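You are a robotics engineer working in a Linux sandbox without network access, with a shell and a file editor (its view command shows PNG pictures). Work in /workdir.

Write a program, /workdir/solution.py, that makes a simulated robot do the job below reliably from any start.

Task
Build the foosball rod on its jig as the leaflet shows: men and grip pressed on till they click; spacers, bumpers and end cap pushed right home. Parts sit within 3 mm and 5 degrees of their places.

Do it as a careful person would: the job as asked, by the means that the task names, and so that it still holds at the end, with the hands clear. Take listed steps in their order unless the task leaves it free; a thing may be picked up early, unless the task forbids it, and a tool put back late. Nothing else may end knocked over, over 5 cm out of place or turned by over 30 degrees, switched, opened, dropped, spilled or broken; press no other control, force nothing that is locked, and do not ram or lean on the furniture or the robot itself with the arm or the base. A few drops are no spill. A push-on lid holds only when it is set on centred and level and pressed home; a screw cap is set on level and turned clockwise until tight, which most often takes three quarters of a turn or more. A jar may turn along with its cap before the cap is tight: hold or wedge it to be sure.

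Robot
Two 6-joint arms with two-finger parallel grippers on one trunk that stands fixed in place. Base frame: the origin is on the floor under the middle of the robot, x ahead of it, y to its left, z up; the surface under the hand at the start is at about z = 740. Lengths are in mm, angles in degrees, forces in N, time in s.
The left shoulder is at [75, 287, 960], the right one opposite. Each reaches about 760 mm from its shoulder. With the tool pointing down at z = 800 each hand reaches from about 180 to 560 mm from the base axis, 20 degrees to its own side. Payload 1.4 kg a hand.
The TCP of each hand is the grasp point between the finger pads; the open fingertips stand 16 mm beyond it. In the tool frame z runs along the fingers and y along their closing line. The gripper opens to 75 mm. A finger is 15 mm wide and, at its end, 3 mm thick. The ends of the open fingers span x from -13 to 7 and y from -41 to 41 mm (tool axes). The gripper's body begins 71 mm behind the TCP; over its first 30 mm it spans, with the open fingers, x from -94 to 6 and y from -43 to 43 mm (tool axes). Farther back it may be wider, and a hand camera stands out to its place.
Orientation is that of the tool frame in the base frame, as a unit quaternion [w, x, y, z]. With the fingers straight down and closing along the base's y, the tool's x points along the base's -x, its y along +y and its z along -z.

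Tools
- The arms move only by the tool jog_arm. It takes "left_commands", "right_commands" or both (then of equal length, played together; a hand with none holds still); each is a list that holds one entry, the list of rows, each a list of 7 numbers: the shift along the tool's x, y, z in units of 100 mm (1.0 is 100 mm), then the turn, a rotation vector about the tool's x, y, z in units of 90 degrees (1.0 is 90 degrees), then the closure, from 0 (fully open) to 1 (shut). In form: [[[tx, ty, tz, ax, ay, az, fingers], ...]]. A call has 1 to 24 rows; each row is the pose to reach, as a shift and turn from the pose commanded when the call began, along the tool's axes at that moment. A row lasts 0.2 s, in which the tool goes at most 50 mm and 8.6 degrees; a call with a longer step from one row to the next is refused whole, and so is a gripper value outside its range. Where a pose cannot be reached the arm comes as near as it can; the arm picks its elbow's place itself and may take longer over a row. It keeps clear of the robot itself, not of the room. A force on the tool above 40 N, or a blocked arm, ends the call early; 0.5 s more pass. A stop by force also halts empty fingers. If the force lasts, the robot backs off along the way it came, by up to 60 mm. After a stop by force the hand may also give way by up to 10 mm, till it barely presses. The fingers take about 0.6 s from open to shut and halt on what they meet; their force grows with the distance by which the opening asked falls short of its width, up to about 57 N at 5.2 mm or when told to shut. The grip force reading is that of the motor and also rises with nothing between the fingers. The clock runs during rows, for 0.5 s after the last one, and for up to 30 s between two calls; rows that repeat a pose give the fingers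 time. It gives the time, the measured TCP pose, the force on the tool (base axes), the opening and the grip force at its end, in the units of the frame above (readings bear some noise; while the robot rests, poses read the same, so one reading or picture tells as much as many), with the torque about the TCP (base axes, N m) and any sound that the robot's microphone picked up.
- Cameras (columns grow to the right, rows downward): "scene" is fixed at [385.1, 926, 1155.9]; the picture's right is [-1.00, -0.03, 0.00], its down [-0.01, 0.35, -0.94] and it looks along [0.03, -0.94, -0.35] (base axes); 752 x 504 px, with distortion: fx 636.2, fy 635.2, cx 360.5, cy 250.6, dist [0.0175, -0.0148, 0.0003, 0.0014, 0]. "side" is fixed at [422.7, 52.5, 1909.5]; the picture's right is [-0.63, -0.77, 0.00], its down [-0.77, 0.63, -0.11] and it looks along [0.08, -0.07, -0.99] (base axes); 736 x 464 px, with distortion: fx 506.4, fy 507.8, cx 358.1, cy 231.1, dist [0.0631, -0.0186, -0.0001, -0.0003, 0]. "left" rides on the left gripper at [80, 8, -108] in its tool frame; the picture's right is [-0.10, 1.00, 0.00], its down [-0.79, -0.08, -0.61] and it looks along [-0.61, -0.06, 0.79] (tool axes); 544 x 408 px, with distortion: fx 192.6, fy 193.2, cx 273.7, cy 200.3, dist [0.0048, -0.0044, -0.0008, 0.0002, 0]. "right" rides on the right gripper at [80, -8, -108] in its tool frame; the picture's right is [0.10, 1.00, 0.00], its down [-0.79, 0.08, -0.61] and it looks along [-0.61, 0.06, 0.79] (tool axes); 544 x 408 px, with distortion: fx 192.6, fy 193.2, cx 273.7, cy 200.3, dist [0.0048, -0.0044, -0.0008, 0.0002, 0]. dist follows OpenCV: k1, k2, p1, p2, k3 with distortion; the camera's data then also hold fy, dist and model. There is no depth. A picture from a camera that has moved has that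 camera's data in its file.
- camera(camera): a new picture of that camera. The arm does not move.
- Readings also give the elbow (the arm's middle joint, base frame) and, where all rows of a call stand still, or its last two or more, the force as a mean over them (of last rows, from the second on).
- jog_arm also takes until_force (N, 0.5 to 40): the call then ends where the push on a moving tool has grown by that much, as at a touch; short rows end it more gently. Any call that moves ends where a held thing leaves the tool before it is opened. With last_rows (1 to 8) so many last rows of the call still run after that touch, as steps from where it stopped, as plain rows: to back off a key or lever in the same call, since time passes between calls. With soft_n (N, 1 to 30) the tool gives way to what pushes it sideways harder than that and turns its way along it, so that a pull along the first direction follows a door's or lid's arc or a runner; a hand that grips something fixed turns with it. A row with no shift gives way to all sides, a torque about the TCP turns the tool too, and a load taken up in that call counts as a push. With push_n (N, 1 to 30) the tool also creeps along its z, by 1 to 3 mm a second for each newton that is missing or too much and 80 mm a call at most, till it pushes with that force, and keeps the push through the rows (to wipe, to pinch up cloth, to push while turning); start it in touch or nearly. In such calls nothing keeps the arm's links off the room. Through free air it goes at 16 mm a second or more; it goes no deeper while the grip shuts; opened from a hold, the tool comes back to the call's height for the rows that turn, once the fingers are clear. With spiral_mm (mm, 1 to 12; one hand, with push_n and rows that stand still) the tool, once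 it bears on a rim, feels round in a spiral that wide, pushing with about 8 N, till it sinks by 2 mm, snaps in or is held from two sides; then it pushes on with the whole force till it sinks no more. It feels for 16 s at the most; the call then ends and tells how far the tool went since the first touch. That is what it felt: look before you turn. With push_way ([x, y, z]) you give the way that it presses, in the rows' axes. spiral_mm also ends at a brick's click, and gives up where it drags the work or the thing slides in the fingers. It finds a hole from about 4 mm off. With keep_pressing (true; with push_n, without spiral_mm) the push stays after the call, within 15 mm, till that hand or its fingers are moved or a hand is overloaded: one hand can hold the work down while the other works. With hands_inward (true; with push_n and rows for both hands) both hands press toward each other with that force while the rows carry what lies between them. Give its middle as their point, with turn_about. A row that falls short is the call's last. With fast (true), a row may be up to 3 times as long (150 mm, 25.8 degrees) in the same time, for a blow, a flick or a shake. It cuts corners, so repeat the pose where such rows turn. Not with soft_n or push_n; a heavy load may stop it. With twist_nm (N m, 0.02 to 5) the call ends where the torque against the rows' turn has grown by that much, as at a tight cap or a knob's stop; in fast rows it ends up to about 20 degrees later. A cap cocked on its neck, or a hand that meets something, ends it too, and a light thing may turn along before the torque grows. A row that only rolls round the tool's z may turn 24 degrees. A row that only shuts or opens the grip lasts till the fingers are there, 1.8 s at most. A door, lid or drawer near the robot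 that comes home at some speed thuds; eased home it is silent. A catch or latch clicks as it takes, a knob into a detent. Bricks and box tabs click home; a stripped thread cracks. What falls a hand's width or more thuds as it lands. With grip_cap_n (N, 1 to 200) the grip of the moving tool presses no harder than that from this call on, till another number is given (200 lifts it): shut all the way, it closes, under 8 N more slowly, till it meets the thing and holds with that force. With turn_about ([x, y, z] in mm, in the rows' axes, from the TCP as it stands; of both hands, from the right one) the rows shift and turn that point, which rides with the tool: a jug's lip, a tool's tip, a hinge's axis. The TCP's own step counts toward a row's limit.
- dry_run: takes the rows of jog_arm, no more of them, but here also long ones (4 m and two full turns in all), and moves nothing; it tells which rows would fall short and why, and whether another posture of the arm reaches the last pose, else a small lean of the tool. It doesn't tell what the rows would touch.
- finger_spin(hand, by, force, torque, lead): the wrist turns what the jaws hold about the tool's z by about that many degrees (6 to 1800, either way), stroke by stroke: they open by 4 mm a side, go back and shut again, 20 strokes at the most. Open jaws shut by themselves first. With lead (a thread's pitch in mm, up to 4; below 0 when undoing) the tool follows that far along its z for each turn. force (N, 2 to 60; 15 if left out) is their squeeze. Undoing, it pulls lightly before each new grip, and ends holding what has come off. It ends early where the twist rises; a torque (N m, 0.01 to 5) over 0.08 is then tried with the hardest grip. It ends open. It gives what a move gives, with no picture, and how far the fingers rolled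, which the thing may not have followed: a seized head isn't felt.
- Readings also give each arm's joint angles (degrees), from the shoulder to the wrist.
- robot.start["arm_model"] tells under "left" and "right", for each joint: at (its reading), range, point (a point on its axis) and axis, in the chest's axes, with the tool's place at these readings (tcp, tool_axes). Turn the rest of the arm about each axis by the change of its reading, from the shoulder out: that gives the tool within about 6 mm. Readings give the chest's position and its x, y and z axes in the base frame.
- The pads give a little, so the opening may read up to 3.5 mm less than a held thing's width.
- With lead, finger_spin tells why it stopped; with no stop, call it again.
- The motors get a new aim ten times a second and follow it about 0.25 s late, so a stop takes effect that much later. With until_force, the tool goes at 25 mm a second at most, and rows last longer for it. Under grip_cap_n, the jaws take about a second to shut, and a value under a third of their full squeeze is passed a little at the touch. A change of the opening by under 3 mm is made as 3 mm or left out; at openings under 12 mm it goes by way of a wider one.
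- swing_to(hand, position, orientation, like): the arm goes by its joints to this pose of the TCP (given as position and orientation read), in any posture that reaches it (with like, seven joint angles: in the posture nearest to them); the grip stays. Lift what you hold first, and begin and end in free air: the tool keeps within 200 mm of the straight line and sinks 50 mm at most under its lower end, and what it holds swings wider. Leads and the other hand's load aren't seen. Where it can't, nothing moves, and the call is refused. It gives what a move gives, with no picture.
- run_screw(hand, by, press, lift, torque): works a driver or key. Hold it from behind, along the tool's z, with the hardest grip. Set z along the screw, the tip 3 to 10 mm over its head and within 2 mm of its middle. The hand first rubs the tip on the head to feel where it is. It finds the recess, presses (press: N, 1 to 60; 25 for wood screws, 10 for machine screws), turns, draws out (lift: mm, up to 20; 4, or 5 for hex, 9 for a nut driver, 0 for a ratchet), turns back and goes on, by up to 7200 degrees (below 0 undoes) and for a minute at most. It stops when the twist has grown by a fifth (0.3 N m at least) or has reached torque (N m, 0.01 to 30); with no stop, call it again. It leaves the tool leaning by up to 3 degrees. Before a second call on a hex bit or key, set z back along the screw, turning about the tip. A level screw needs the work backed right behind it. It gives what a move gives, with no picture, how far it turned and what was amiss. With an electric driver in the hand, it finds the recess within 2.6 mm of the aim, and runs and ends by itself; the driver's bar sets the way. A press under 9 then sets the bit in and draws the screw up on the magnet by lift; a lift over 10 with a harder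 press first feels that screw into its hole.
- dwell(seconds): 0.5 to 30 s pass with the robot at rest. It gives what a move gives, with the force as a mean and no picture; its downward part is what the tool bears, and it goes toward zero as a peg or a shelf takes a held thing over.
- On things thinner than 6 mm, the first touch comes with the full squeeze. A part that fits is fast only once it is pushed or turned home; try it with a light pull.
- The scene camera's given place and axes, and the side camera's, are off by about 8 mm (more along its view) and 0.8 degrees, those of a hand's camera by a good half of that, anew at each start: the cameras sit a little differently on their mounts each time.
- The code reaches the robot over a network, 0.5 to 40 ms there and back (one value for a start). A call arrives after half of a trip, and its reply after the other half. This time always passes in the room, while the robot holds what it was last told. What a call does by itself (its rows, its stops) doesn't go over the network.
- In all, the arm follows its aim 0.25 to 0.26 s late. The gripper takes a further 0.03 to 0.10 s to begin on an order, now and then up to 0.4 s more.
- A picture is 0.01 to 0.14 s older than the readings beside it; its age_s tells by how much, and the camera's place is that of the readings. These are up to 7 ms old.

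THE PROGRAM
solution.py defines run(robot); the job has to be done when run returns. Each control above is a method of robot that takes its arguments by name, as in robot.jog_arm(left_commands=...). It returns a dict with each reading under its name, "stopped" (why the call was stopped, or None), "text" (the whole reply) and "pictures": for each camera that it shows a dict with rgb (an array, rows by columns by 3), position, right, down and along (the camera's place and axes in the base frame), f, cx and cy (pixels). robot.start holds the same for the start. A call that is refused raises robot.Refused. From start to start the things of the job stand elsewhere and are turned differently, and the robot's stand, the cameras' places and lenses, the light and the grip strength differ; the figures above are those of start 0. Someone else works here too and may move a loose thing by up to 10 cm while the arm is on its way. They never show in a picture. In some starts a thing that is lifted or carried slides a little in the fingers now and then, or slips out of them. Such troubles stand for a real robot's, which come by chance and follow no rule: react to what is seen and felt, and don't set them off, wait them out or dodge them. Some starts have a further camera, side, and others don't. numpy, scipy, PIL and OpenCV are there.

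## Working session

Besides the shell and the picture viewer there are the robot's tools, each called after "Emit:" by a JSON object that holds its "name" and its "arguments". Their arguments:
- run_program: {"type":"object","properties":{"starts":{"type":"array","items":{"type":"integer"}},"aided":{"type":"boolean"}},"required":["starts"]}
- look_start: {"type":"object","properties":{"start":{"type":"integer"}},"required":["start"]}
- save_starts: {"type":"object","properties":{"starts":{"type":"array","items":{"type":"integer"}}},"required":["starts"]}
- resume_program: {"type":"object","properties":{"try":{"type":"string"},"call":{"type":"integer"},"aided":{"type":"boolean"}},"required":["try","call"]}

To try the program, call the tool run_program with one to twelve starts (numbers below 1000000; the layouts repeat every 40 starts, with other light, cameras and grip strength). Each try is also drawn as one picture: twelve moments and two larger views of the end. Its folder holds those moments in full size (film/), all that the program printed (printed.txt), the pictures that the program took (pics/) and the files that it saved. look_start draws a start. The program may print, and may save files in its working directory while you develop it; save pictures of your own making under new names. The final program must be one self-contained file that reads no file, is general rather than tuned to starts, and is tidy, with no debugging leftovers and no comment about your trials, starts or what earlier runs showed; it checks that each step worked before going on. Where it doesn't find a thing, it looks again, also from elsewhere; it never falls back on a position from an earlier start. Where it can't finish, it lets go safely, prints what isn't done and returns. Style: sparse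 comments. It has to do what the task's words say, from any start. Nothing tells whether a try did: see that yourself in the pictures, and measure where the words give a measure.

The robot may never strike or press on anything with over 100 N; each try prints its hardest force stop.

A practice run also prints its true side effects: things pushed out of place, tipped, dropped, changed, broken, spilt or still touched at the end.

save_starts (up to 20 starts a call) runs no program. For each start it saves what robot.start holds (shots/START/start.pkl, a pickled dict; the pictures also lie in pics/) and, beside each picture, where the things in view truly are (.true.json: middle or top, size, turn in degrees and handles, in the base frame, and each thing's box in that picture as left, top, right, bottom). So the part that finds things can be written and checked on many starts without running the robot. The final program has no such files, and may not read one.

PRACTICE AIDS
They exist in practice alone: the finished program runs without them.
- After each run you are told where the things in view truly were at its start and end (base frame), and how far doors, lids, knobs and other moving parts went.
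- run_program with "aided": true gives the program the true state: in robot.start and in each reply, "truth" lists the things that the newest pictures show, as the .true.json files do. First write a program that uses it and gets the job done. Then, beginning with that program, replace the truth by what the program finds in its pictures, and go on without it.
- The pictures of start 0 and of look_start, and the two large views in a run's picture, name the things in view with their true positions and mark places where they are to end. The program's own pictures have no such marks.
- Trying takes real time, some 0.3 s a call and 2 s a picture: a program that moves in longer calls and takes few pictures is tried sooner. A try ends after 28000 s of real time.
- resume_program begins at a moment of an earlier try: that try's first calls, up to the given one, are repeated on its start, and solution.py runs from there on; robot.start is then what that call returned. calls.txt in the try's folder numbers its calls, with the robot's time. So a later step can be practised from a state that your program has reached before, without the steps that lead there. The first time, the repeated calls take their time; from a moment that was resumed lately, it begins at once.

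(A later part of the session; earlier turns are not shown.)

```bash
cd /workdir; cat src/f_find.py
```

```text
# ---------------------------------------------------------------- finding things

WOOD_COLOUR = np.array([1, 0.81, 0.6], np.float32)


class Thing:
    def __init__(self, kind, M):
        self.kind, self.shape, self.pose = kind, SHAPES[kind], M
        self.fitted, self.score = False, 0.0

    @property
    def body(self):
        return self.shape, self.pose

    @property
    def middle(self):
        return carry(self.pose, MIDDLES.get(self.kind, ORIGIN))

    @property
    def flat(self):
        """Whether a shell lies on the table, the right way up."""
        return self.middle[2] < 9.5 and self.pose[2, 2] > cos(4)

    def threaded(self, s):
        """Whether a tube is on that side of the fitted rod."""
        x, y, z = place(self.pose)
        return np.hypot(x, z - AXIS) < 5 and 250 < s * y < ROD_END + self.shape.half


def find_jig(view):
    """Poses of the jig in the base frame that suit the view, best first."""
    bodies = [(JIG, np.eye(4)), (ROD, ROD_REST)]
    trials = grid(np.arange(-60, 61, 6), np.arange(-72, 73, 8), (-16, 0, 16), (-2.4, -0.8, 0.8, 2.4))
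    found = []
    for x, y in grid((480, 600, 720), (-130, 20, 170)):
        edges = Edges(view, [(s, pose([x, y, 740]) @ M) for s, M in bodies], most=300)
        if len(edges.uv) > 100:
            poses = pose(trials[:, :3] + [x, y, 740], rz(trials[:, 3]))
            score = view.lined_up(view.project(carry(poses, edges.points - [x, y, 740])), edges.across).mean(1)
            found.append((score.max(), poses[score.argmax()]))
    fits = [(Fit([view], [(s, J @ M) for s, M in bodies], place(J), spread((10, 10, 8), (0.8, 0.8, 1)), most=500), J)
            for _, J in sorted(found, key=lambda f: -f[0])[:4]]
    return [fit.move @ J for fit, J in sorted(fits, key=lambda f: -f[0].score)]


def colours(view):
    """How red, white and black each pixel is, from 0 to 1, against the colour of the wood."""
    if not hasattr(view, "masks"):
        uv = view.project(grid(np.arange(-210, 70, 8), np.arange(-560, 561, 8), [0]))
        u, v = uv[view.inside(uv)].astype(int).T
        rgb = cv2.GaussianBlur(view.rgb.astype(np.float32), (0, 0), 0.6)
        wood = rgb[v, u][view.free[v, u] > 0]
        wood = np.median(wood if len(wood) > 20 else rgb.reshape(-1, 3), 0)
        r, g, b = np.moveaxis(rgb / wood * WOOD_COLOUR, 2, 0)
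        # Differences between the channels aren't changed by sheen.
        tan, red, light = (r - b) / 0.4, (r - 1.8 * g + 0.8 * b) / (r - 0.5 * g + 0.1), (r + g + b) / WOOD_COLOUR.sum()
        woody = ((tan > 0.5) & (red < 0.15)).astype(np.float32)
        tan, light = (c * (cv2.blur(woody, (61, 61)) + 0.02) / (cv2.blur(c * woody, (61, 61)) + 0.02) for c in (tan, light))
        view.masks = {RED: np.clip((red - 0.08) / 0.14, 0, 1) * np.clip((r - g - 0.08) / 0.08, 0, 1),
                      WHITE: np.clip((0.6 - tan / np.maximum(light, 1)) / 0.25, 0, 1) * np.clip((light - 0.8) / 0.2, 0, 1),
                      BLACK: np.clip((0.46 - tan) / 0.24, 0, 1) * np.clip((0.95 - light) / 0.2, 0, 1)}
    return view.masks


def evidence(view, material, others):
    """For each pixel, 1 where it has that colour, -1 where it hasn't and 0 where that tells nothing."""
    mask = colours(view)[material]
    table = np.zeros(mask.shape, np.uint8)
    rim = np.r_[grid(np.linspace(TABLE_EDGE, 150, 30), (-595, 595), [0]), grid((TABLE_EDGE, 150), np.linspace(-595, 595, 60), [0])]
    cv2.fillConvexPoly(table, cv2.convexHull(view.project(rim).astype(np.int32)), 1)
    alike = [(shape, M) for shape, M in others if material in shape.material or shape is ROD
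             or (material == WHITE and shape is SHAPES["striped"])]
    telling = view.free * table * (1 - cv2.dilate(view.outline(alike), np.ones((2, 2))))
    if material == WHITE:
        size = int(30 * view.f[0] / view.eye[2])
        glare = cv2.blur(mask * telling, (2 * size,) * 2) / (cv2.blur(telling, (2 * size,) * 2) + 0.1) > 0.33
        telling = telling * (1 - cv2.dilate(glare.astype(np.uint8), np.ones((size, size))))
    return (2 * mask - 1) * telling


def best_views(views, points, count=2):
    """The views that show most of the points, and largest."""
    def worth(view):
        uv = view.project(points)
        return (view.inside(uv) * view.sample(view.free, uv)).mean() ** 2 / norm(view.eye - points.mean(0))
    return sorted(views, key=worth, reverse=True)[:count]


def plan_form(yaw):
    """A shell's outline about its middle, on a 2.5 mm grid."""
    form = np.zeros((57, 57), np.uint8)
    for part in SHAPES["plain"].parts:
        corners = carry(rz(yaw), part - MIDDLES["plain"])[:, :2] / 2.5 + 28
        cv2.fillConvexPoly(form, cv2.convexHull(np.round(corners * 8).astype(np.int32)), 1, shift=3)
    return form.astype(np.float32)


FORMS = [plan_form(yaw) for yaw in range(0, 360, 6)]


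def shell_matches(views, others, z):
    """Where a shell's outline at height z covers red that the bodies don't account for: match, middle and yaw, best first."""
    xs, ys = np.arange(-300, 170, 2.5), np.arange(-680, 680, 2.5)
    points = np.stack([*np.meshgrid(xs, ys), np.full((len(ys), len(xs)), z)], -1)
    total, weight = 0, 1e-4
    for view in views:
        sign = evidence(view, RED, others)
        sign = np.maximum(sign, np.minimum(2 * colours(view)[WHITE] - 1, cv2.dilate(sign, np.ones((9, 9)))) * (sign != 0))
        uv, far = view.project(points), norm(points - view.eye, axis=-1)
        value = view.sample(sign, uv) * view.inside(uv) * (view.eye[2] / far) ** 4 * (300 / far) ** 2
        total, weight = total + np.maximum(value, 0), weight + np.abs(value)
    red = (total / weight).astype(np.float32)
    scores = np.array([cv2.filter2D(red, -1, (1.6 * f - 0.6 * cv2.dilate(f, np.ones((7, 7)))) / f.sum(), borderType=0) for f in FORMS])
    matches = []
    while scores.max() > 0.3 and len(matches) < 12:
        k, j, i = np.unravel_index(scores.argmax(), scores.shape)
        matches.append((scores.max(), points[j, i], 6 * k))
        rows = slice(max(j - 60, 0), j + 60)
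        taken = np.zeros_like(red)
        taken[j, i] = 1
        taken = cv2.filter2D(taken[rows], -1, FORMS[k][::-1, ::-1].copy(), borderType=0)
        for form, score in zip(FORMS, scores):
            score[rows] -= 2 * cv2.filter2D(taken, -1, form / form.sum(), borderType=0)
    return matches


def match_shell(kinds, rolls, point, yaw, slack, views, others):
    """The shell, of those kinds and rolled by one of those angles, that best fits the views near a match."""
    best, options = best_views(views, point + box(-40, 40, -40, 40, 0, 1), 3 if len(rolls) > 1 else 2), []
    for kind, roll, end in itertools.product(sorted(set(kinds)), rolls, (0, 180)):
        thing = Thing(kind, pose(point, rz(yaw + end) @ rx(roll)) @ pose(-MIDDLES[kind]))
        fit = Fit(best, [thing.body], point, spread(*slack, rz(yaw)), others, most=200)
        thing.pose = fit.move @ thing.pose
        sunk = max(-2.5 - carry(thing.pose, thing.shape.hull)[:, 2].min(), 0)
        thing.score = fit.score * min(fit.count / 120, 1) - 0.06 * (roll != 0) - 0.03 * sunk
        options.append(thing)
    print("   shell", point, yaw, *(f"{t.score:.2f}" for t in options))  #D
    return max(options, key=lambda t: t.score)


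def find_shells(kinds, views, others):
    """Shells of the wanted kinds: first those that lie flat on the table, then any at other heights and slants."""
    kinds, found = [kind for kind in kinds if kind in MIDDLES], []

    def bodies():
        return [*others, *(t.body for t in found)]

    for _, point, yaw in shell_matches(views, others, 7) if kinds else []:
        thing = kinds and match_shell(kinds, [0], point, yaw, ((4, 4, 1), (1, 1, 4)), views, bodies())
        if thing and thing.score > 0.53:
            found.append(thing)
            kinds.remove(thing.kind)
    while kinds:
        matches = sorted((m for z in (7, 19, 34, 52) for m in shell_matches(views, bodies(), z)[:2]), key=lambda m: -m[0])
        options = [match_shell(kinds, (0, 180, 90, -90), point, yaw, ((5, 4, 5), (12, 9, 5)), views, bodies())
                   for _, point, yaw in matches[:3]]
        thing = max(options, key=lambda t: t.score, default=None)
        if thing is None or thing.score < 0.33:
            break
        found.append(thing)
        kinds.remove(thing.kind)
    return found


def laid_flat(kind, M):
    """The pose in which a shell that is let go at M, with its lower end on the table, comes to lie."""
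    end = np.array([FOOT if M[2, 0] > 0 else HEAD, 0, MIDDLES[kind][2]])
    return pose([*carry(M, end)[:2], 7], rz(angle(*M[:2, 0]))) @ pose(-end)


def along(centre, axis):
    """The pose of a tube with that middle and axis, its y level."""
    y = unit(np.cross(EZ + [1e-6, 0, 0], axis))
    return pose(centre, np.stack([np.cross(y, axis), y, axis], -1))


def ribbing(view, poses):
    """Square mm of a bumper, at each pose, on which the picture's lines run round its axis as its ribs and bore do."""
    rings = (12.8, -4.5, 0), (12.8, 0, 0), (12.8, 4.5, 0), (8.5, -10, -1), (8.5, 10, 1)
    points = np.vstack([circle(r, z, 16) for r, z, _ in rings])
    normals = np.vstack([circle(1 - abs(face), face, 16) for _, _, face in rings])
    uv, ahead = (view.project(carry(poses @ rz(a), points)) for a in (0, 2))
    facing = (unit(carry(inv(poses), view.eye)[:, None] - points) * normals).sum(-1)
    return 18 * (np.clip(facing * 1.3 - 0.3, 0, 1) * view.lined_up(uv, unit(ahead - uv)[..., ::-1] * [1, -1])).sum(1)


def match_tube(shape, views, signs, others, centre, scatter):
    """The pose near centre at which the tube's outline covers most of its colour and least else, and that area in square mm."""
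    rng, size, samples = np.random.default_rng(0), np.hypot(shape.radius, shape.half), []
    for view, sign in zip(views, signs):
        far = norm(view.eye - centre)
        across = unit(np.cross(view.eye - centre, [EX, np.cross(view.eye - centre, EX)]))
        disc = rng.permutation(grid(*[np.linspace(-1, 1, 34)] * 2))
        points = centre + disc[norm(disc, axis=1) < 1] @ across * (size + 2 * scatter)
        uv, rays = view.project(points), unit(points - view.eye)
        value = view.sample(sign, uv) * view.inside(uv) * (cast(others, view.eye, rays)[0] > far - 4)
        samples.append((view.eye, rays[value != 0].astype(np.float32), value[value != 0] * ((size + 2 * scatter) * 2 / 33) ** 2))

    def score(trials):
        c, a = trials[:, :3].astype(np.float32), unit(trials[:, 3:]).astype(np.float32)
        lowest = c[:, 2] - shape.half * np.abs(a[:, 2]) - shape.radius * np.hypot(a[:, 0], a[:, 1])
        total = -10 * np.minimum(lowest, 0) ** 2
        for eye, rays, value in samples:
            w = eye.astype(np.float32) - c
            s, slope = (w * a).sum(1, keepdims=True), a @ rays.T + 1e-7
            A, B, C = 1.00001 - slope ** 2, w @ rays.T - s * slope, (w * w).sum(1, keepdims=True) - s * s
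            t0, t1 = (-shape.half - s) / slope, (shape.half - s) / slope
            nearest, first, last = (np.sqrt(np.abs((A * t + 2 * B) * t + C))
                                    for t in (np.clip(-B / A, np.minimum(t0, t1), np.maximum(t0, t1)), t0, t1))
            cover = np.clip(np.minimum(shape.radius - nearest, np.maximum(first, last) - shape.bore + 9 * (not shape.bore)) * 0.7 + 0.5, 0, 1)
            total = total + cover @ value / len(samples)
        if shape is SHAPES["bumper"]:
            total = total + sum(ribbing(view, along(c, a)) for view in views) / len(views)
        return total

    axes = unit(rng.standard_normal((400, 3)) * ([1, 1, 0.2] if shape.half > 20 else 1))
    trials = np.c_[centre + rng.standard_normal((400, 3)) * scatter * 0.6, axes]
    for k in range(7):
        best = trials[np.argsort(-score(trials))[:max(8, 30 - 5 * k)]]
        noise = rng.standard_normal((160, 6)) * np.r_[[scatter * 0.5] * 3, [3 / size] * 3] * 0.68 ** k
        trials = np.r_[best, best[rng.integers(len(best), size=160)] + noise]
        trials[:, 3:] = unit(trials[:, 3:])
    return along(best[0, :3], best[0, 3:]), float(score(best[:1])[0])


def at_rest(kind, M):
    """The pose of a loose tube, set level or upright where it nearly is, and down on what bears it."""
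    shape, (x, y, z), axis = SHAPES[kind], place(M), M[:3, 2]
    axis = unit(axis * ([1, 1, 0] if abs(axis[2]) < 0.12 else EZ if abs(axis[2]) > 0.985 else 1))
    floor = 3.3 * (-198 < x < -110 and 350 < abs(y) < 440)
    levels = np.array([floor + shape.half * abs(axis[2]) + shape.radius * norm(axis[:2]), CRADLES[kind][2], z + 4])
    k = np.abs(levels - z).argmin()
    a = np.cross(M[:3, 2], axis)
    return pose([x, y, levels[k] if k < 2 else z], turn(np.degrees(a)) @ M[:3, :3])


def mouth_first(shape, M, views, others):
    """The pose of a cap or grip, turned so that its z leaves the end that shows a dark bore."""
    vote = -(0.12 if M[2, 3] > 24 else 0.02) * np.sign(M[1, 3]) * M[1, 2]
    for end in (1, -1):
        total, weight = 0, 0.1
        for view in views:
            bore, rim = (carry(M, circle(r, end * shape.half, 12)) for r in (4.5, shape.radius / 2 + 4))
            facing, far = end * unit(view.eye - bore.mean(0)) @ M[:3, 2], norm(bore - view.eye, axis=1)
            if (facing > 0.2 and view.inside(view.project(rim)).all()
                    and (cast([*others, *view.hand], view.eye, unit(bore - view.eye))[0] > far).all()):
                dark, light = (np.percentile(view.sample(view.light, view.project(points)), 30) + 3 for points in (bore, rim))
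                w = (facing * 300 / far[0]) ** 2
                total, weight = total + w * np.clip(0.87 - dark / light, -0.15, 0.3), weight + w
        vote += end * total / weight
        print(f"      end {end * M[:3, 2].round(1)} {total / weight:.2f} {weight:.1f}")  #D
    return M if vote > 0 else M @ rx(180)


def explain(kinds, centre, views, others):
    """For each kind, how well such a tube near centre accounts for the views, and that tube."""
    best, options = best_views(views, centre + box(-20, 20, -20, 20, -10, 10), 3), {}
    signs = [evidence(view, SHAPES[kinds[0]].material[0], others) for view in best]
    for kind in set(kinds):
        shape = SHAPES[kind]
        M, area = match_tube(shape, best, signs, others, centre, 18 if kind == "grip" else 6)
        if not shape.bore:
            M = mouth_first(shape, M, views, others)
        fit = Fit(best, [(shape, M)], place(M), spread(1.5, 5), others, most=300, seek=False)
        options[kind] = area * (0.7 + fit.score / 2), Thing(kind, at_rest(kind, fit.move @ M))
        print(f"   tube {centre} {kind} {place(fit.move @ M).round()} {(fit.move @ M)[:3, 2].round(2)} area {area:.0f} fit {fit.score:.2f} {fit.count}")  #D
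    return options


def most_coloured(points, views, material, size, others):
    """The point round which the views show most of a colour that the bodies don't account for, or None."""
    votes, weight = 0, 2e-4
    for view in views:
        uv, far = view.project(points), norm(points - view.eye, axis=1)
        w = view.inside(uv) * view.sample(view.free, uv) * (view.eye[2] / far) ** 2 * (200 / far) ** 2
        blurred = cv2.GaussianBlur(np.maximum(evidence(view, material, others), 0), (0, 0), size * view.f[0] / view.eye[2])
        votes, weight = votes + w * view.sample(blurred, uv), weight + w + 0.01
    return points[(votes / weight).argmax()] if (votes / weight).max() > 0.08 else None


def find_threaded(kind, s, views, others):
    """A tube of that kind on that side of the fitted rod, where its colour shows beside the steel; or None."""
    shape = SHAPES[kind]
    ys = np.arange(HOMES[kind] - shape.half - 3, ROD_END + 2 * shape.half)
    points, total, weight = place(on_rod(s, ys, 0)), 0, 0.1
    for view in views:
        sign, sight = evidence(view, shape.material[0], others), points - view.eye
        for side in (1, -1):
            uv = view.project(points + side * unit(np.cross(sight, EY)) * (shape.radius / 2 + 4.5))
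            value = view.sample(sign, uv) * view.inside(uv) * (150 / norm(sight, axis=1)) ** 2
            total, weight = total + value, weight + np.abs(value)
    profile = ndimage.gaussian_filter1d(ndimage.uniform_filter1d(total / weight, int(2 * shape.half), mode="constant"), 2)
    M = on_rod(s, ys[profile.argmax()], 0)
    fit = Fit(best_views(views, carry(M, shape.hull)), [(shape, M)], place(M), spread((0.3, 2, 0.3), 0.5), others, most=300)
    print(f"   threaded {kind} {s} {ys[profile.argmax()]} {profile.max():.2f} fit {fit.score:.2f} {fit.x[1]:.1f}")  #D
    return Thing(kind, fit.move @ M) if fit.score + profile.max() / 4 > 0.2 else None


def find_pins(views, M):
    """The shift along and the roll about its axis that put the pins of the rod at M on dark spots, and how well."""
    slides = np.arange(-40, 40.1, 0.5)
    slide, roll = grid(slides, np.arange(-90, 90, 3)).T
    poses, pins = M @ pose(np.outer(slide, EY)) @ ry(roll), grid([0], NESTS, (-8.7, 8.7))
    points, total, weight = carry(poses, pins), 0, 0.5
    for view in views:
        sight, uv = view.eye - points, view.project(points)
        facing = (unit(sight) * poses[:, None, :3, 2]).sum(-1) * pins[:, 2] > -2
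        w = facing * view.inside(uv, 10) * view.sample(view.free, uv) * np.minimum(170 / norm(sight, axis=-1), 1) ** 3
        beside = np.minimum(*(view.sample(view.bright, view.project(points + d * M[:3, 1])) for d in (-6, 6)))
        total, weight = total + (w * np.tanh((beside - view.sample(view.bright, uv)) / 0.4)).sum(1), weight + w.sum(1)
    score = ndimage.gaussian_filter((total / weight).reshape(len(slides), -1), 1.5, mode=("nearest", "wrap")).ravel()
    return slide[score.argmax()], roll[score.argmax()], score.max()


def find_tubes(kinds, views, others):
    """Rings, cap and grip of the wanted kinds, wherever their colour isn't accounted for by the other bodies."""
    def likeliest(blob):
        return max(blob.values(), key=lambda option: option[0])[1]

    found = []
    for group, size in ((["grip"], 16), (["spacer"], 5.5), (["bumper", "cap"], 5.5)):
        wanted, blobs, bodies = [kind for kind in kinds if kind in group], [], [*others, *(t.body for t in found)]
        points = grid(np.arange(-240, 140, 4), np.arange(-580, 581, 4), (12, 26, 44))
        for _ in range(len(wanted) + 2):
            known = bodies + [likeliest(blob).body for blob in blobs]
            centre = most_coloured(points, views, TUBES[group[0]][2], size, known) if len(blobs) < len(wanted) else None
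            if centre is None:
                break
            blob = explain(wanted, centre, views, known)
            if max(worth for worth, _ in blob.values()) > 22 * size:
                blobs.append(blob)
            points = points[norm((points - centre)[:, :2], axis=1) > 12]
        for k in [*range(len(blobs))] * 2:
            centre, rest = place(likeliest(blobs[k]).pose), [likeliest(blob) for blob in blobs if blob is not blobs[k]]
            if any(norm(place(t.pose) - centre) < 45 for t in rest):
                blobs[k] = explain(wanted, centre, views, bodies + [t.body for t in rest])
        if blobs:
            worth = np.array([[blob[kind][0] for kind in wanted] for blob in blobs])
            found += [blobs[i][wanted[j]][1] for i, j in zip(*linear_sum_assignment(-worth))]
    return found
```

```bash
cd /workdir; ls runs/027_start53; grep -n "" runs/027_start53/log.txt | tail -80 | cut -c1-220
```

```text
calls.txt
cp118.pkl
cp125.pkl
cp161.pkl
cp186.pkl
cp204.pkl
cp244.pkl
cp25.pkl
cp267.pkl
cp291.pkl
cp314.pkl
cp336.pkl
cp354.pkl
cp378.pkl
cp415.pkl
cp462.pkl
cp49.pkl
cp520.pkl
cp584.pkl
cp648.pkl
cp712.pkl
cp72.pkl
cp776.pkl
cp848.pkl
cp95.pkl
film
film.png
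log.pkl
log.txt
pics
printed.txt
solution.py
901:   tube [  -4. -448.   12.] spacer [   0. -443.   11.] [-0.32  0.06  0.95] area 114 fit 0.39 244
902:missing ['spacer']
903:Trouble with the right spacer: a spacer wasn't found.
904:== checkpoint 776 t=1144.5 cpu=111
905:    travel [-0.1  0.6 -0.1 -0.  -0.1 -0.3]
906:    [pic 784]    look left 0.69 833 [ 0.1  0.   0.1  0.   0.1 -0. ] sd [0.14 0.13 0.15]
907:    travel [-1.5  0.6 -1.5  0.2  0.1  0. ]
908:    [pic 787]    look right 0.67 900 [ 0.7  0.3  0.3 -0.1  0.1 -0. ] sd [0.15 0.14 0.17]
909:    rod 0.48 1468 [-0.6  0.  -0.7  0.1  0.4  0.1] pins 15.5 3.0 0.20 at [-0.6  0.  -0.2  0.1  0.4  0.1]
910:    travel [-1.9 -1.2  0.5  0.3  0.2 -0.3]
911:    [pic 790]    look left 0.62 900 [-0.2 -0.4  0.5  0.   0.  -0.1] sd [0.39 0.42 0.34]
912:    travel [-0.9  0.5  0.9 -0.1 -0.3  0.1]
913:    [pic 792]    look left 0.64 900 [-0.  -0.7 -0.3 -0.   0.  -0.1] sd [0.42 0.35 0.46]
914:    travel [ 0.  -0.7 -1.1  0.1  0.  -0.1]
915:    [pic 794]    look left 0.63 900 [ 0.5 -0.3 -0.1  0.  -0.  -0. ] sd [0.44 0.35 0.57]
916:    travel [-0.4 -0.4  0.1 -0.2  0.1  0. ]
917:    [pic 796]    look right 0.59 900 [-0.2  0.3 -0.1  0.  -0.   0.1] sd [0.4  0.42 0.31]
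918:    travel [-0.3 -0.3  0.1  0.   0.2 -0.1]
919:    [pic 798]    look right 0.60 900 [ 0.1 -0.2 -0.1  0.   0.1 -0. ] sd [0.45 0.36 0.46]
920:    travel [ 0.9 -0.4  1.9 -0.1 -0.2 -0.2]
921:    [pic 800]    look right 0.57 900 [-0.1 -0.2  0.2  0.  -0.   0. ] sd [0.47 0.38 0.61]
922:    travel [-1.6  0.1 -1.5 -0.2 -0.  -0.2]
923:    [pic 802]    look right 0.55 900 [ 0.2  1.8 -0.7 -0.1 -0.1  0.1] sd [0.2  0.15 0.25]
924:    travel [ 1.4  0.6  1.1  0.1 -0.2 -0. ]
925:    [pic 804]    look right 0.52 900 [-0.2 -0.2  0.3 -0.   0.1 -0.1] sd [0.34 0.31 0.31]
926:   threaded spacer -1 252.0 -0.55 fit 0.13 -3.3
927:   tube [ -12. -444.   26.] spacer [  -1. -441.   16.] [ 0.78 -0.39 -0.5 ] area 66 fit 0.45 175
928:   tube [ -28. -436.   44.] spacer [ -25. -444.   36.] [-0.87 -0.08 -0.49] area 4 fit 0.22 204
929:   tube [   0. -448.   12.] spacer [   3. -443.    8.] [-0.31  0.23  0.92] area 121 fit 0.49 181
930:missing ['spacer']
931:    travel [ 0.2  0.6 -0.6 -0.1  0.1 -0. ]
932:    [pic 806]    look left 0.59 900 [-0.1  0.5 -0.2  0.   0.1  0. ] sd [0.18 0.18 0.14]
933:    travel [ 1.1  0.4  1.5 -0.1 -0.1  0.1]
934:    [pic 808]    look left 0.60 900 [ 0.1 -0.1  0.1  0.  -0.1 -0. ] sd [0.24 0.18 0.25]
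935:    travel [-0.8  0.7 -0.8  0.1  0.3  0.2]
936:    [pic 810]    look left 0.56 900 [ 0.3 -0.3  0.4  0.2 -0.  -0.1] sd [0.31 0.34 0.37]
937:    travel [-1.5  2.7 -0.1  0.2 -0.3  0.5]
938:    [pic 812]    look right 0.58 900 [0.1 0.6 0.5 0.  0.  0.1] sd [0.19 0.19 0.16]
939:    travel [-0.5  0.5  2.  -0.   0.  -0.2]
940:    [pic 814]    look right 0.60 900 [ 0.2 -0.5 -0.3  0.  -0.   0. ] sd [0.25 0.18 0.29]
941:    travel [ 0.6  0.5 -2.5  0.1  0.4  0.1]
942:    [pic 816]    look right 0.56 900 [ 0.4  0.1 -0.3  0.   0.  -0. ] sd [0.37 0.36 0.39]
943:    travel [-0.8 -0.4 -0.2  0.1  0.1  0.2]
944:    [pic 818]    look right 0.55 900 [ 0.1  1.1 -0.5 -0.1 -0.1  0. ] sd [0.2  0.15 0.25]
945:    travel [ 0.7  0.3  2.4 -0.2  0.1 -0.2]
946:    [pic 820]    look right 0.51 900 [-0.5 -0.1  0.1 -0.  -0.  -0.1] sd [0.35 0.32 0.32]
947:   threaded spacer -1 252.0 -0.56 fit 0.13 -3.0
948:   tube [ -28. -436.   44.] spacer [ -23. -444.   36.] [-0.91  0.12 -0.39] area 59 fit 0.24 243
949:   tube [ -12. -440.   26.] spacer [  -2. -443.   18.] [ 0.64  0.21 -0.74] area 90 fit 0.41 235
950:   tube [   0. -436.   12.] spacer [   1. -443.   10.] [ 0.35 -0.05 -0.94] area 120 fit 0.41 232
951:missing ['spacer']
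952:    travel [-0.7 -1.   0.5 -0.2  0.1 -0.5]
953:    [pic 822]    look left 0.58 890 [-0.  -0.   1.   0.   0.   0.1] sd [0.26 0.33 0.31]
954:    travel [ 0.5  0.7  3.  -0.  -0.4  0.3]
955:    [pic 824]    look left 0.61 900 [-0.3 -0.3  0.1 -0.1  0.1 -0.2] sd [0.21 0.25 0.24]
956:    travel [ 0.2  0.4 -0.8  0.2 -0.   0.2]
957:    [pic 826]    look left 0.62 854 [ 0.1 -0.2  0.2  0.1 -0.  -0. ] sd [0.23 0.23 0.39]
958:    travel [-0.7 -0.9 -0.2  0.   0.2  0.1]
959:    [pic 828]    look left 0.63 900 [-0.3  0.3 -0.6  0.   0.   0.1] sd [0.28 0.28 0.53]
960:    travel [-1.   0.5  0.   0.1  0.2  0.1]
961:    [pic 830]    look right 0.55 769 [-0.3  0.2  0.7 -0.   0.1  0. ] sd [0.27 0.3  0.32]
962:    travel [-0.3 -0.8 -0.4 -0.2 -0.3  0. ]
963:    [pic 832]    look right 0.59 900 [ 0.1 -0.9  0.3  0.  -0.  -0. ] sd [0.21 0.25 0.25]
964:    travel [-0.7 -1.4 -0.2 -0.3 -0.  -0.1]
965:    [pic 834]    look right 0.58 872 [-0.5 -0.3  0.1  0.   0.   0. ] sd [0.25 0.25 0.4 ]
966:    travel [-0.5  1.  -0.8  0.4 -0.  -0.3]
967:    [pic 836]    look right 0.58 900 [ 0.4  0.3 -0.1  0.  -0.1 -0. ] sd [0.29 0.34 0.58]
968:    travel [ 1.1 -0.2  0.4 -0.1 -0.   0.1]
969:    [pic 838]    look right 0.54 900 [ 0.5  1.5 -0.2 -0.1 -0.1  0.1] sd [0.2  0.15 0.25]
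970:    travel [ 1.1 -0.6  2.1 -0.   0.  -0. ]
971:    [pic 840]    look right 0.52 900 [-0.4 -0.5  0.3  0.   0.  -0.1] sd [0.34 0.31 0.32]
972:   threaded spacer -1 474.0 -0.48 fit 0.12 5.6
973:   tube [ -28. -436.   44.] spacer [ -23. -444.   36.] [-0.91  0.12 -0.39] area 59 fit 0.24 243
974:   tube [ -12. -436.   26.] spacer [ -10. -443.   21.] [ 0.97 -0.09  0.24] area 85 fit 0.36 242
975:   tube [  -4. -448.   12.] spacer [   2. -444.   10.] [ 0.36 -0.07 -0.93] area 121 fit 0.42 235
976:missing ['spacer']
977:Trouble with the right spacer: a spacer wasn't found.
978:== checkpoint 848 t=1256.8 cpu=123
979:Not done: the right spacer, the left bumper, the right bumper, the left end cap, the right grip, the last check
980:== end 848 t=1256.8 cpu=123
```

```bash
cd /workdir; awk '/checkpoint 354/,/checkpoint 462/' runs/027_start53/log.txt | cut -c1-230 | head -120
```

```text
== checkpoint 354 t=512.0 cpu=48
striped at [-150.  -39.] -45 left grasp 6 -> 3
    travel [-0.1  1.  -1.2 -0.1  0.2 -0.1]
    [pic 358]    look left 0.61 900 [-1.1 -0.   0.2 -0.   0.  -0. ] sd [0.31 0.25 0.3 ]
    refind 0.49 310 [ 0.8 -0.4 -0.3 -0.3  0.3  0.2]
    [pic 360]    look left 0.65 900 [-0.1  0.4  0.1 -0.  -0.  -0. ] sd [0.29 0.24 0.22]
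    refind 0.54 249 [ 0.3 -0.7 -0.3  0.   0.1 -0.4]
    settle 2 [[-1.7, 0.7, -1.8]]
    settle 0 [[-0.7, -0.7, -1.2]]
    gripped 28.8 0 [ 0.6  0.2  1.2 -0.3 -0.3  0.3]
    [pic 367]    in hand 0 0.55 228 [-0.9  0.5  0.6 -0.2 -0.1  0.1] 0.55 0.55 0.55 0.56 0.55
    look left 0.60 900 [ 0.4 -0.1  0.4  0.   0.1 -0. ] sd [0.27 0.22 0.23]
    travel [-0.1  0.3  0.1  0.1 -0.1 -0.1]
    [pic 369]    in hand 0 0.65 231 [-0.6  0.5 -0.1 -0.3 -0.5  0.3] 0.65 0.66 0.65 0.66 0.66
    look left 0.56 882 [0.2 1.2 0.  0.1 0.1 0.3] sd [0.12 0.12 0.08]
    settle 0 [[0.5, -0.4, -0.6]]
    [pic 371]    in hand 0 0.65 229 [-0.8  0.5  0.1 -0.3 -0.6  0.2] 0.65 0.65 0.65
    look left 0.56 900 [-0.2 -0.1 -0.2 -0.   0.1  0. ] sd [0.09 0.11 0.08]
    over [-0.1  0.8  0.6  0.   0.   0.1]
    [pic 373]    in hand 0 0.61 232 [-1.   0.5  0.4 -0.3 -0.7  0.1] 0.61 0.61 0.61
    look left 0.56 900 [-0.5 -0.  -0.1  0.   0.  -0. ] sd [0.08 0.1  0.07]
    down [ 2.2 -0.6  0.7 -0.1 -0.   0.2] [-0.1  0.4  1.9]
    HEARD 374 heard: snap
    press 19 [-0.7  0.5  1. ]
    [pic 378]    look left 0.58 838 [-0.  -0.9  0.6  0.   0.1 -0.1] sd [0.15 0.12 0.09]
== checkpoint 378 t=550.0 cpu=51
spacer at [-185.  365.   29.] [-0.01 -1.    0.  ] left grasp 14 cost 1.1
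    travel [-0.6  0.4  1.5 -0.1 -0.1  0.1]
    [pic 380]    travel [ 2.1 -1.   1.8  0.2 -0.6 -0.1]
    [pic 382]    look left 0.59 900 [-0.4  0.9 -0.3 -0.2  0.2  0. ] sd [0.29 0.34 0.48]
    refind 0.76 82 [-0.4 -0.6  0.1  0.3 -0.6 -0.9]
    [pic 384]    look left 0.62 900 [-0.3 -1.  -0.1 -0.1  0.1 -0.1] sd [0.23 0.24 0.34]
    refind 0.71 102 [ 0.6  0.7  0.3 -1.4  5.1 -0.2]
    settle 1 [[0.9, 0.7, 0.6]]
    settle 1 [[-0.6, -0.5, 0.5]]
    gripped 25.7 0 [ 1.1  1.3 -0.1  0.   0.1  0.4]
    [pic 392]    in hand 0 0.73 95 [-0.7  0.5 -0.   0.   2.2  0.1] 0.73 0.73 0.73 0.71 0.73
    look left 0.63 900 [ 0.2  0.1 -0.2 -0.1  0.   0. ] sd [0.2  0.24 0.37]
    travel [-0.1 -0.2  0.2 -0.3  0.1 -0.1]
    [pic 394]    in hand 0 0.73 95 [-0.2  0.2  0.3  0.   0.1  0. ] 0.73 0.73 0.72 0.73 0.72
    look left 0.39 142 [-1.5  1.9 -1.1 -0.   0.   0.1] sd [0.26 0.27 0.48]
TAP [0.5 0. ] [0. 0.]
    settle 1 [[-0.2, 0.4, -0.1]]
    [pic 397]    in hand 0 0.73 95 [-0.3  0.2  0.3  0.   0.1  0. ] 0.73 0.70 0.73
    look left 0.44 221 [ 0.3 -0.2  1.4  0.  -0.   0.1] sd [0.24 0.25 0.3 ]
    before [-0.8  1.2 -1.7] [ 0. -1.  0.]
    settle 2 [[0.1, -0.1, -0.1]]
    [pic 400]    in hand 0 0.69 96 [-0.3  0.2  0.3  0.  -0.1  0. ] 0.69 0.68 0.69
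    look left 0.41 223 [ 0.1 -0.4 -0.2  0.  -0.1  0. ] sd [0.22 0.23 0.37]
    before [-0.5  0.7  0. ] [ 0. -1. -0.]
    TRUE [ -0.8  474.72  47.84] 
    enter 2.5 18.3 [ 1.11  1.   -1.2 ] 25.7 
RESULT [ 0.3  1.2 23.8] True
    drive 0.0 12 180.2 [ 0.6 -0.8 -0.1 -0.1  0.2] [ 0.66  0.51 -0.39] 25.7 
    drive 0 24 156.4 [ 1.5 -0.7 -0.2 -0.2  0.1] [ 0.8   0.87 -0.06] 25.7 
    drive 0 45 110.9 [ 1.  -0.5  0.1  0.1  0.1] [ 1.54  0.53 -0.27] 25.7 
    drive 0 45 66.3 [ 2.1  0.8  0.1 -0.1  0.3] [ 0.38  0.19 -0.28] 25.2 
    drive 0 45 21.0 [ 1.1  0.3 -0.  -0.4  0.4] [ 0.49  0.23 -0.24] 25.2 
    drive 0 21 -0.6 [ 1.1  0.6 -0.1 -0.3  0.4] [ 0.32  0.14 -0.53] 25.2 
    drive 0 5 -2.1 [ 1.3  0.4 -0.1  0.   0.5] [-0.54  1.09  0.29] 25.2 
    drive 3 5 -2.0 [ 0.9  0.2  0.1 -0.1  0.5] [0.5  4.79 1.39] 25.2 
    drive 6 5 -2.3 [ 0.6  0.5  0.2 -0.3  0.6] [1.03 7.48 0.86] 25.2 
    [pic 415]    look left 0.65 900 [-0.5  0.7  0.2  0.2 -0.1  0.1] sd [0.17 0.14 0.16]
    refind 0.72 22 [-0.8 -0.1 -0.6  0.   0.   0. ]
    left at [ -0.8 259.9  46.8] True
== checkpoint 415 t=600.1 cpu=53
spacer at [-185. -366.   29.] [ 0.01  1.   -0.  ] right grasp 106 cost 1.1
    travel [-0.9  0.7 -1.3  0.4  0.4  0.3]
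    [pic 417]    travel [ 1.3  0.2 -0.4  0.  -0.6  0.2]
    [pic 419]    look right 0.53 900 [-0.8 -0.9 -0.2  0.2  0.1 -0. ] sd [0.26 0.36 0.47]
    refind 0.51 82 [-0.  -0.1  0.1 -3.6 -8.1  2.1]
    [pic 421]    look right 0.52 900 [-0.6 -0.3  0.4  0.1 -0.   0.1] sd [0.26 0.26 0.35]
    refind 0.48 103 [-0.2 -0.1  0.  -1.2  0.5 -0.7]
    settle 0 [[-0.8, -0.3, 1.8]]
    settle 2 [[-0.5, 1.1, 1.7]]
    gripped 32.2 0 [-1.9  1.  -2.8  1.7  0.3 -0.2]
    [pic 428]    in hand 3 0.41 107 [ 3.  -0.7  2.  -0.6 -0.7 -1.1] 0.21 0.21 0.40 0.41 0.41
    look right 0.52 900 [ 0.3  1.3  0.8  0.  -0.   0.2] sd [0.21 0.26 0.36]
    travel [ 0.2 -0.8 -0.1  0.1 -0.1 -0. ]
    [pic 431]    in hand 0 0.37 104 [-0.2 -0.1 -0.3 -0.  -0.2  0. ] 0.37 0.37 0.37 0.36 0.37
    look right 0.45 97 [-0.1 -1.1  0.2 -0.1 -0.   0.1] sd [0.76 0.44 0.84]
TAP [0.5 0. ] [0. 0.]
    settle 3 [[-0.4, 0.1, -0.9]]
    [pic 436]    in hand 0 0.36 105 [-0.4 -0.1 -0.8 -0.  -1.7  0. ] 0.36 0.36 0.36
    look right 0.37 120 [-0.9 -0.7  0.4 -0.   0.   0. ] sd [0.27 0.37 0.34]
    before [2.  0.4 1. ] [ 0.02  1.   -0.02]
    settle 3 [[0.1, -0.4, 0.5]]
    [pic 440]    in hand 0 0.33 105 [-0.4 -0.1 -0.9 -0.  -1.1  0.1] 0.33 0.34 0.33
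    look right 0.36 122 [-0.5 -0.4  0.1  0.   0.  -0. ] sd [0.26 0.4  0.31]
    before [ 1.1  0.3 -0.3] [ 0.01  1.   -0.01]
    settle 3 [[0.6, -0.8, 0.9]]
    [pic 444]    in hand 0 0.33 104 [-0.2 -0.1 -0.6 -0.  -0.3  0.1] 0.33 0.34 0.34
    look right 0.40 123 [-0.1 -1.5  0.1 -0.  -0.1 -0. ] sd [0.25 0.35 0.29]
    before [ 0.4  2.3 -0.7] [-0.  1.  0.]
    TRUE [   0.12 -471.74   47.1 ] 
    enter 2.5 7.9 [ 0.05 -3.19 -0.93] 25.2 
    bore [ 1.1 -1.   9.4] [ 0.9 -0.  14.4]
    enter 3.5 8.1 [ 0.55 -3.9  -0.83] 25.2 
    enter 3.5 8.9 [-0.63 -2.5   0.48] 25.2 
    [pic 449]    in hand 0 0.37 105 [-0.2 -0.1 -0.3 -0.   0.3  0.1] 0.37 0.38 0.38 0.37 0.38
    look right 0.39 81 [ 0.5 -0.   0.4 -0.  -0.   0. ] sd [0.55 0.78 0.6 ]
TAP [-0.5  0. ] [ 0.5 -0. ]
    settle 0 [[0.5, 0.5, -0.3]]
    [pic 451]    in hand 0 0.35 109 [-0.1 -0.  -0.4 -0.1  0.3  0.1] 0.35 0.37 0.37
    look right 0.35 124 [-0.5 -2.5  0.7 -0.  -0.   0. ] sd [0.28 0.42 0.33]
    before [0.8 1.7 0.4] [ 0.01  1.   -0.  ]
    TRUE [   1.38 -472.27   47.06] 
    enter 2.5 9.3 [ 1.15 -3.41 -0.53] 25.2 
    bore [-1.3 -1.5 10.9] [ 0.9 -2.  15.9]
    enter 3.5 10.6 [-0.42 -1.49 -0.61] 25.2 
RESULT [-0.7 -2.6 16.3] True
    drive 0.0 12 200.3 [-0.5 -0.7 -1.6 -0.3 -1.4] [ 0.65 -2.76 -0.69] 25.2 
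    drive 3.0 8 199.8 [-0.5 -2.3 -1.   0.1 -0.9] [-0.34 -3.5   0.57] 25.2 
    drive 6.0 8 200.2 [-0.5 -2.  -0.7  0.3 -0.7] [ 1.89 -8.23  0.02] 25.2 
    drive 9.0 8 198.8 [-2.1 -3.1 -1.   0.5 -1.1] [-1.12 -9.08 -0.67] 25.2 
    [pic 462]    look right 0.48 115 [-0.   1.4 -0.3 -0.1 -0.   0. ] sd [0.68 0.42 0.74]
    refind 0.13 67 [ 0.  -7.2  0.1 -0.2  0.1 -0. ]
Trouble with the right spacer: the spacer isn't where it was expected.
== checkpoint 462 t=669.2 cpu=55
```

```bash
cd /workdir; cat src/c_shapes.py; cat dev/env2.py; cat dev/pic.py; cat dev/z_dev.py
```

```text
# ---------------------------------------------------------------- the things, in the jig's frame
# Its origin is on the table under the middle nest; x points to the men's heads and y along the rod.

TABLE_EDGE = -246
NESTS = np.arange(-240.0, 241, 120)
AXIS = 47.4
ROD_END = 465.0
ROD_REST = pose([84, 0, 30])
ENDS = {"left": "cap", "right": "grip"}
HOMES = {"spacer": 260, "bumper": 275, "cap": 456, "grip": 441.5}
CRADLES = {"spacer": (-185, 365, 28.6), "bumper": (-185, 420, 29), "cap": (-121, 395, 28.2), "grip": (-121, 395, 30.6)}


def jig_shape():
    parts = [box(-85.1, 49.1, -279.8, 279.8, 0, 11.1), box(74.3, 93.7, -288, 288, 0, 4)]
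    screws = [(x, y, 11.4) for x in (-70.4, 34.4) for y in (-180, 180)]
    for y in NESTS:
        nest = [box(-21.2, 19.1, -14.9, 14.9, 11, 33.4), box(-72, -60.3, -10.9, 10.9, 11, 40.2),
                box(-24.1, -21.2, -19, 19, 11, 36.5), box(19.1, 21.9, -19, 19, 11, 36.5)]
        nest += [box(*x, s * 16.2, s * 19, 11, 36.5) for x in ((-21.2, -12.7), (12.1, 19.1)) for s in (-1, 1)]
        parts += [p + [0, y, 0] for p in nest]
    for s in (-1, 1):
        parts.append(box(-197.3, -110.6, s * 350.3, s * 439.8, 0, 3.3))
        screws += [(-155.4, s * y, 3.6) for y in (365, 425)]
        for t in (-1, 1):
            parts += [box(84 + t * 7.7, 84 + t * 19.4, s * 288, s * 312, 0, 30.4),
                      box(-185 + t * 8, -185 + t * 10.5, s * 356.5, s * 373.5, 3.3, 17.6),
                      box(-185 + t * 8, -185 + t * 10.5, s * 406.3, s * 433.7, 3.3, 17.6),
                      box(-121 + t * 7, -121 + t * 9.5, 379, 411, 3.3, 17.6) if s > 0 else
                      box(-121 + t * 7.5, -121 + t * 10, -438.5, -351, 3.3, 16.3)]
    return Shape([(p, WOOD) for p in parts], [(circle(3.3, 0, 12) + at, EZ, STEEL) for at in screws])


def rod_shape():
    parts = [(carry(rx(-90), cylinder(7.95, y, y + 155)), STEEL) for y in np.arange(-ROD_END, ROD_END, 155)]
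    pin = np.r_[cylinder(2, -10.5, 10.5, 12), cylinder(0.8, -12.5, 12.5, 12)]
    return Shape(parts + [(pin + [0, y, 0], BLACK) for y in NESTS])


def shell_shape(striped):
    """Half a man, lying as it is fitted, with its origin where the rod's axis will pass."""
    arc = [(8.27 * cos(a), -8.27 * sin(a)) for a in (0, 30, 60, 90)]
    sections = []
    for s, end in ((-1, -20.05), (1, 18.2)):
        sections.append([(end, 0), (s * 8.27, 0), (s * 8.27, -14), (end, -14)])
        sections += [[(s * x0, z0), (s * x1, z1), (s * x1, -14), (s * x0, -14)] for (x0, z0), (x1, z1) in zip(arc, arc[1:])]
    parts = [np.array([(x, y, z) for x, z in section for y in (-15.07, 15.07)]) for section in sections]
    head = np.vstack([circle(cos(e), -sin(e), 20) for e in (0, 22, 45, 67)] + [-EZ])
    parts += [np.r_[grid([-20.05], (-11.8, 11.8), (-8.8, 0)), grid([-55.6], (-7.4, 7.4), (-5.5, 0))],
              box(-75.8, -55.6, -10.8, 10.8, -6.3, 0), box(18.2, 24, -5.1, 5.1, -4.6, 0), head * [10.7, 10.7, 8.5] + [29.9, 0, 0]]
    marks = [(circle(2.5, -8, 12), EZ, BLACK), (circle(2.5, -14, 12)[::-1], -EZ, BLACK)]
    if striped:
        marks += [(grid(x, (-13.9, 13.9), [-14])[[0, 1, 3, 2]], -EZ, WHITE) for x in ((-15.2, -7.6), (6.75, 14.4))]
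    M = rx(180 * striped)
    return Shape([(carry(M, p), RED) for p in parts], [(carry(M, p), carry(M, n), m) for p, n, m in marks])


def tube_shape(radius, half, material, bore=0, back=0.0, front=0.0, squash=1.0):
    """A ring or sleeve with its mouth toward z, chamfered at the back and the front and squashed along its y."""
    outer = np.array([circle(radius - back, -half), circle(radius, back - half), circle(radius, half - front), circle(radius - front, half)])
    inner = cylinder(bore, -half, half).reshape(2, 24, 3)
    parts = [np.r_[outer[:, np.arange(k, k + 3) % 24].reshape(-1, 3), inner[:, [k, (k + 2) % 24]].reshape(-1, 3)]
             for k in range(0, 24, 2)] if bore else [outer.reshape(-1, 3)]
    shape = Shape([(p * [1, squash, 1], material) for p in parts])
    shape.radius, shape.half, shape.bore = radius, half, bore
    return shape


JIG, ROD = jig_shape(), rod_shape()
TUBES = {"spacer": (13.5, 5, WHITE, 8.5), "bumper": (13.6, 10, BLACK, 8.3, 1.2, 1.2),
         "cap": (12.4, 13, BLACK, 0, 2.2), "grip": (16.1, 57, BLACK, 0, 3.5)}
SHAPES = {"rod": ROD, "plain": shell_shape(False), "striped": shell_shape(True), **{k: tube_shape(*v) for k, v in TUBES.items()}}
FOOT, HEAD = -75.8, 40.6
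MIDDLES = {"plain": np.array([-17.6, 0, -7]), "striped": np.array([-17.6, 0, 7])}

# Sections of a finger in the tool's frame: z, x of its back edge, thickness.
SECTIONS = np.array([[16, -6.2, 1.7], [-13, -27.2, 7], [-48, -48, 21.6]])


def finger_shape(s):
    cuts = [np.array([(7, 0.2, z), (x, 0.2, z), (7, t, z), (x, t if z > 0 else t / 2, z)]) * [1, s, 1] for z, x, t in SECTIONS]
    return Shape([(np.r_[a, b], FINGER) for a, b in zip(cuts, cuts[1:])])


FINGERS = {s: finger_shape(s) for s in (-1, 1)}
SLIDER = Shape([(box(-70, 7, -14, 14, -75, -48), FINGER)])
PALM = Shape([(box(-94, 7, -43, 43, -101, -65), FINGER)])


def hand_bodies(M, width):
    """The two fingers, then the rest of the gripper."""
    return ([(FINGERS[s], M @ pose([0, s * width / 2, 0])) for s in (-1, 1)]
            + [(SLIDER, M @ pose([0, s * (width / 2 + 13.5), 0])) for s in (-1, 1)] + [(PALM, M)])
import glob as _g
for _f in sorted(_g.glob('/workdir/src/[a-y]_*.py')):
    exec(compile(open(_f).read(),_f,'exec'))
import pickle,json,glob,time,sys,os
sys.path.insert(0,'/workdir')
from mont import mont
np.set_printoptions(precision=2,suppress=True,linewidth=170)
def overlay(view,bodies,others=(),s=2,crop=None,most=4000,spacing=1.5,gain=1):
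    im=cv2.resize(np.ascontiguousarray(np.clip(view.rgb[...,::-1]*float(gain),0,255).astype(np.uint8)),None,fx=s,fy=s,interpolation=cv2.INTER_CUBIC)
    if bodies:
        e=Edges(view,bodies,others,spacing=spacing,most=most)
        for (u,v),sd in zip(e.uv,e.sides):
            x,y=int(round((u+.5)*s-.5)),int(round((v+.5)*s-.5))
            im[y:y+1+(s>2.5),x:x+1+(s>2.5)]=(255,255,0) if sd.max()<=1 else (0,255,0)
    if crop: im=im[int(crop[1]*s):int(crop[3]*s),int(crop[0]*s):int(crop[2]*s)]
    return im
def truth(start):
    out={}
    for f in glob.glob(f'/workdir/shots/{start%40}/pics/*.true.json'):
        for t in json.load(open(f))['things']: out[(t['name'],tuple(t['centre']))]=t
    return list(out.values())
def jig_truth(start):
    rod=[t for t in truth(start) if 'spare' in t['name']][0]['centre']
    return np.array([rod[0]-84,rod[1],740])
def shot(n): return pickle.load(open(f'/workdir/shots/{n}/start.pkl','rb'))
def load_log(run):
    out=[]
    with open(glob.glob(f'/workdir/runs/{run}*/log.pkl')[0],'rb') as f:
        while True:
            try: out.append(pickle.load(f))
            except EOFError: return out
class Replay:
    """Feeds recorded replies; motion calls skip to the last motion before the next picture."""
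    class Refused(Exception): pass
    def __init__(self,log,at=0): self.log,self.n,self.start=log,at,log[0][2]
    def camera(self,camera):
        self.n+=1
        while self.log[self.n][0]!='camera': self.n+=1
        return self.log[self.n][2]
    def jog_arm(self,**k):
        if self.log[self.n+1][0]!='camera': self.n+=1
        m=self.n
        while self.log[m][0]=='camera': m-=1
        return self.log[m][2]
def checkpoint(*a): pass
def tube_errors(things,n):
    out=[]
    for t in things:
        if t.kind in ('spacer','bumper','cap'):
            u=min((u for u in truth(n) if t.kind in u['name']),key=lambda u:norm(u['centre']-jig_truth(n)-place(t.pose)))
            out.append(f"{t.kind[0]}{(place(t.pose)+jig_truth(n)-u['centre']).round()} {np.degrees(np.arccos(abs(t.pose[2,2]))):.0f}/{min(u['tilt'],180-u['tilt'])}")
    return ' '.join(out)
import pickle as _pk
class _U(_pk.Unpickler):
    def persistent_load(self, k): return None if k == 'robot' else globals()[k[1:]] if k[0] == 'C' else SHAPES[k]
    def find_class(self,m,n): return globals()[n] if n in ('Job','Arm','Thing','View','Relief') else super().find_class(m,n)
def restore(run,n): return _U(open(glob.glob(f'/workdir/runs/{run}*/cp{n}.pkl')[0],'rb')).load()
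def load_run(name):
    out=[]
    with open(f'/workdir/runs/{name}/log.pkl','rb') as f:
        while True:
            try: out.append(pickle.load(f))
            except EOFError: return out
def restore_run(name,n): return _U(open(f'/workdir/runs/{name}/cp{n}.pkl','rb')).load()
def view_at(log,job,k):
    """posed view of call k, using the arm model in job"""
    name,kw,r=log[k]; arm=[a for a in job.arms if a.name==kw['camera']][0]
    v=View(r['pictures'][arm.name]); q=joints(v.pose@inv(arm.told_mount),arm.s)[0]
    m=k
    while log[m][0]=='camera' : m-=1
    arm.pose_view(v,q,log[m][2][arm.name+'_gripper_width']); return v
def views018(n):
    name=f'018_start{n}'; log=load_run(name)
    job=restore_run(name,13); far=[view_at(log,job,k) for k in (3,5,7,9,11,13)]
    near=[view_at(log,restore_run(name,k),k) for k in (15,17,19,21,23,25)]
    return job,far,near
S018=(2,4,8,19,21,27,29,36)
# usage: pic.py scale x0,y0,x1,y1 run:pic[,pic..] ...
exec(open('/workdir/dev/env2.py').read())
s=float(sys.argv[1]); x0,y0,x1,y1=map(int,sys.argv[2].split(',')); ims=[]
for a in sys.argv[3:]:
    name,ks=a.split(':'); log=load_run(name)
    first=open(f'/workdir/runs/{name}/log.txt').readline()
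    off=int(first.split()[2]) if first.startswith('== checkpoint') else 0
    for k in map(int,ks.split(',')):
        while log[k-off][0]!='camera': k+=1
        _,kw,r=log[k-off]; im=r['pictures'][kw['camera']]['rgb'][y0:y1,x0:x1,::-1].astype(float)
        im=cv2.resize((255*(im/255)**0.7).astype(np.uint8),None,fx=s,fy=s,interpolation=cv2.INTER_CUBIC)
        cv2.putText(im,f'{name[9:]}:{k}',(3,14),0,0.5,(0,255,255),1); ims.append(im)
mont(ims,max(1,min(len(ims),int(1620//ims[0].shape[1]))),'/workdir/v/a.png')


# ---- dev only: recorder and checkpoints
import pickle as _pk, time as _time, os as _os, traceback as _tb
np.set_printoptions(precision=2, suppress=True, linewidth=200)
_print = print
_LOG = None
def print(*a, **k):
    global _LOG
    if _LOG is None: _LOG = open('log.txt', 'w')
    _print(*a, **k, file=_LOG, flush=True)
    if a and str(a[0]).startswith(('Trouble', 'Stopped', 'Not done', '== end', 'Traceback')): _print(*[str(x)[-300:] for x in a])
class Recorder:
    def __init__(self, robot):
        self._r, self.start, self.n, self.t = robot, robot.start, 0, 0
        self.Refused = robot.Refused
        self.f = open('log.pkl', 'wb'); _pk.dump(('start', {}, dict(robot.start)), self.f)
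    def __getattr__(self, name):
        if name.startswith('_'): raise AttributeError(name)
        def call(**kw):
            self.n += 1
            r = getattr(self._r, name)(**kw)
            _pk.dump((name, kw, dict(r)), self.f); self.f.flush()
            self.t = r.get('time', self.t)
            for line in r['text'].split('\n'):
                if 'heard' in line: print('    HEARD', self.n, line[:120])
            if name == 'camera': print(f'    [pic {self.n}]', end='')
            return r
        return call
REC = None
class _P(_pk.Pickler):
    def persistent_id(self, o):
        if isinstance(o, Recorder): return 'robot'
        if isinstance(o, Shape): return ([k for k in SHAPES if SHAPES[k] is o] + ['rod'])[0]
        if isinstance(o, type) and o.__name__ in ('Job', 'Arm', 'Thing', 'View'): return 'C' + o.__name__
class _U(_pk.Unpickler):
    def persistent_load(self, k):
        return REC if k == 'robot' else globals()[k[1:]] if k[0] == 'C' else SHAPES[k]
def checkpoint(job, _=None):
    if REC is None: return
    print(f'== checkpoint {REC.n} t={REC.t} cpu={_time.process_time():.0f}')
    with open(f'cp{REC.n}.pkl', 'wb') as f: _P(f).dump(job)
def restore(path):
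    job = _U(open(path, 'rb')).load()
    for a in job.arms:
        if not hasattr(a, 'span'): a.span = 0
    if not hasattr(job, 'checked'): job.checked = False
    return job
_run = run
def run(robot):
    global REC
    REC = Recorder(robot)
    try:
        (globals().get('experiment') or _run)(REC)
    except Exception:
        print(_tb.format_exc()[-1500:])
    print(f'== end {REC.n} t={REC.t} cpu={_time.process_time():.0f}')
def true_of(arm, word, near=None):
    if 'truth' not in REC.start and not AIDED: return ''
    r = REC.camera(camera=arm.name)
    things = r.get('truth') or []
    if isinstance(things, dict): things = things.get('things', [])
    J = JIG_AT if JIG_AT is not None else place(inv(arm.base))
    return [(np.array(t['centre']) - J, t['tilt']) for t in things if word in t['name'] and (near is None or norm(np.array(t['centre']) - J - near) < 90)]
AIDED, JIG_AT = False, None
```

```bash
cd /workdir; python3 dev/pic.py 2.5 170,130,380,330 027_start53:382,384,392,400,419,421,428,444,462 && echo ok
```

```text
ok
```

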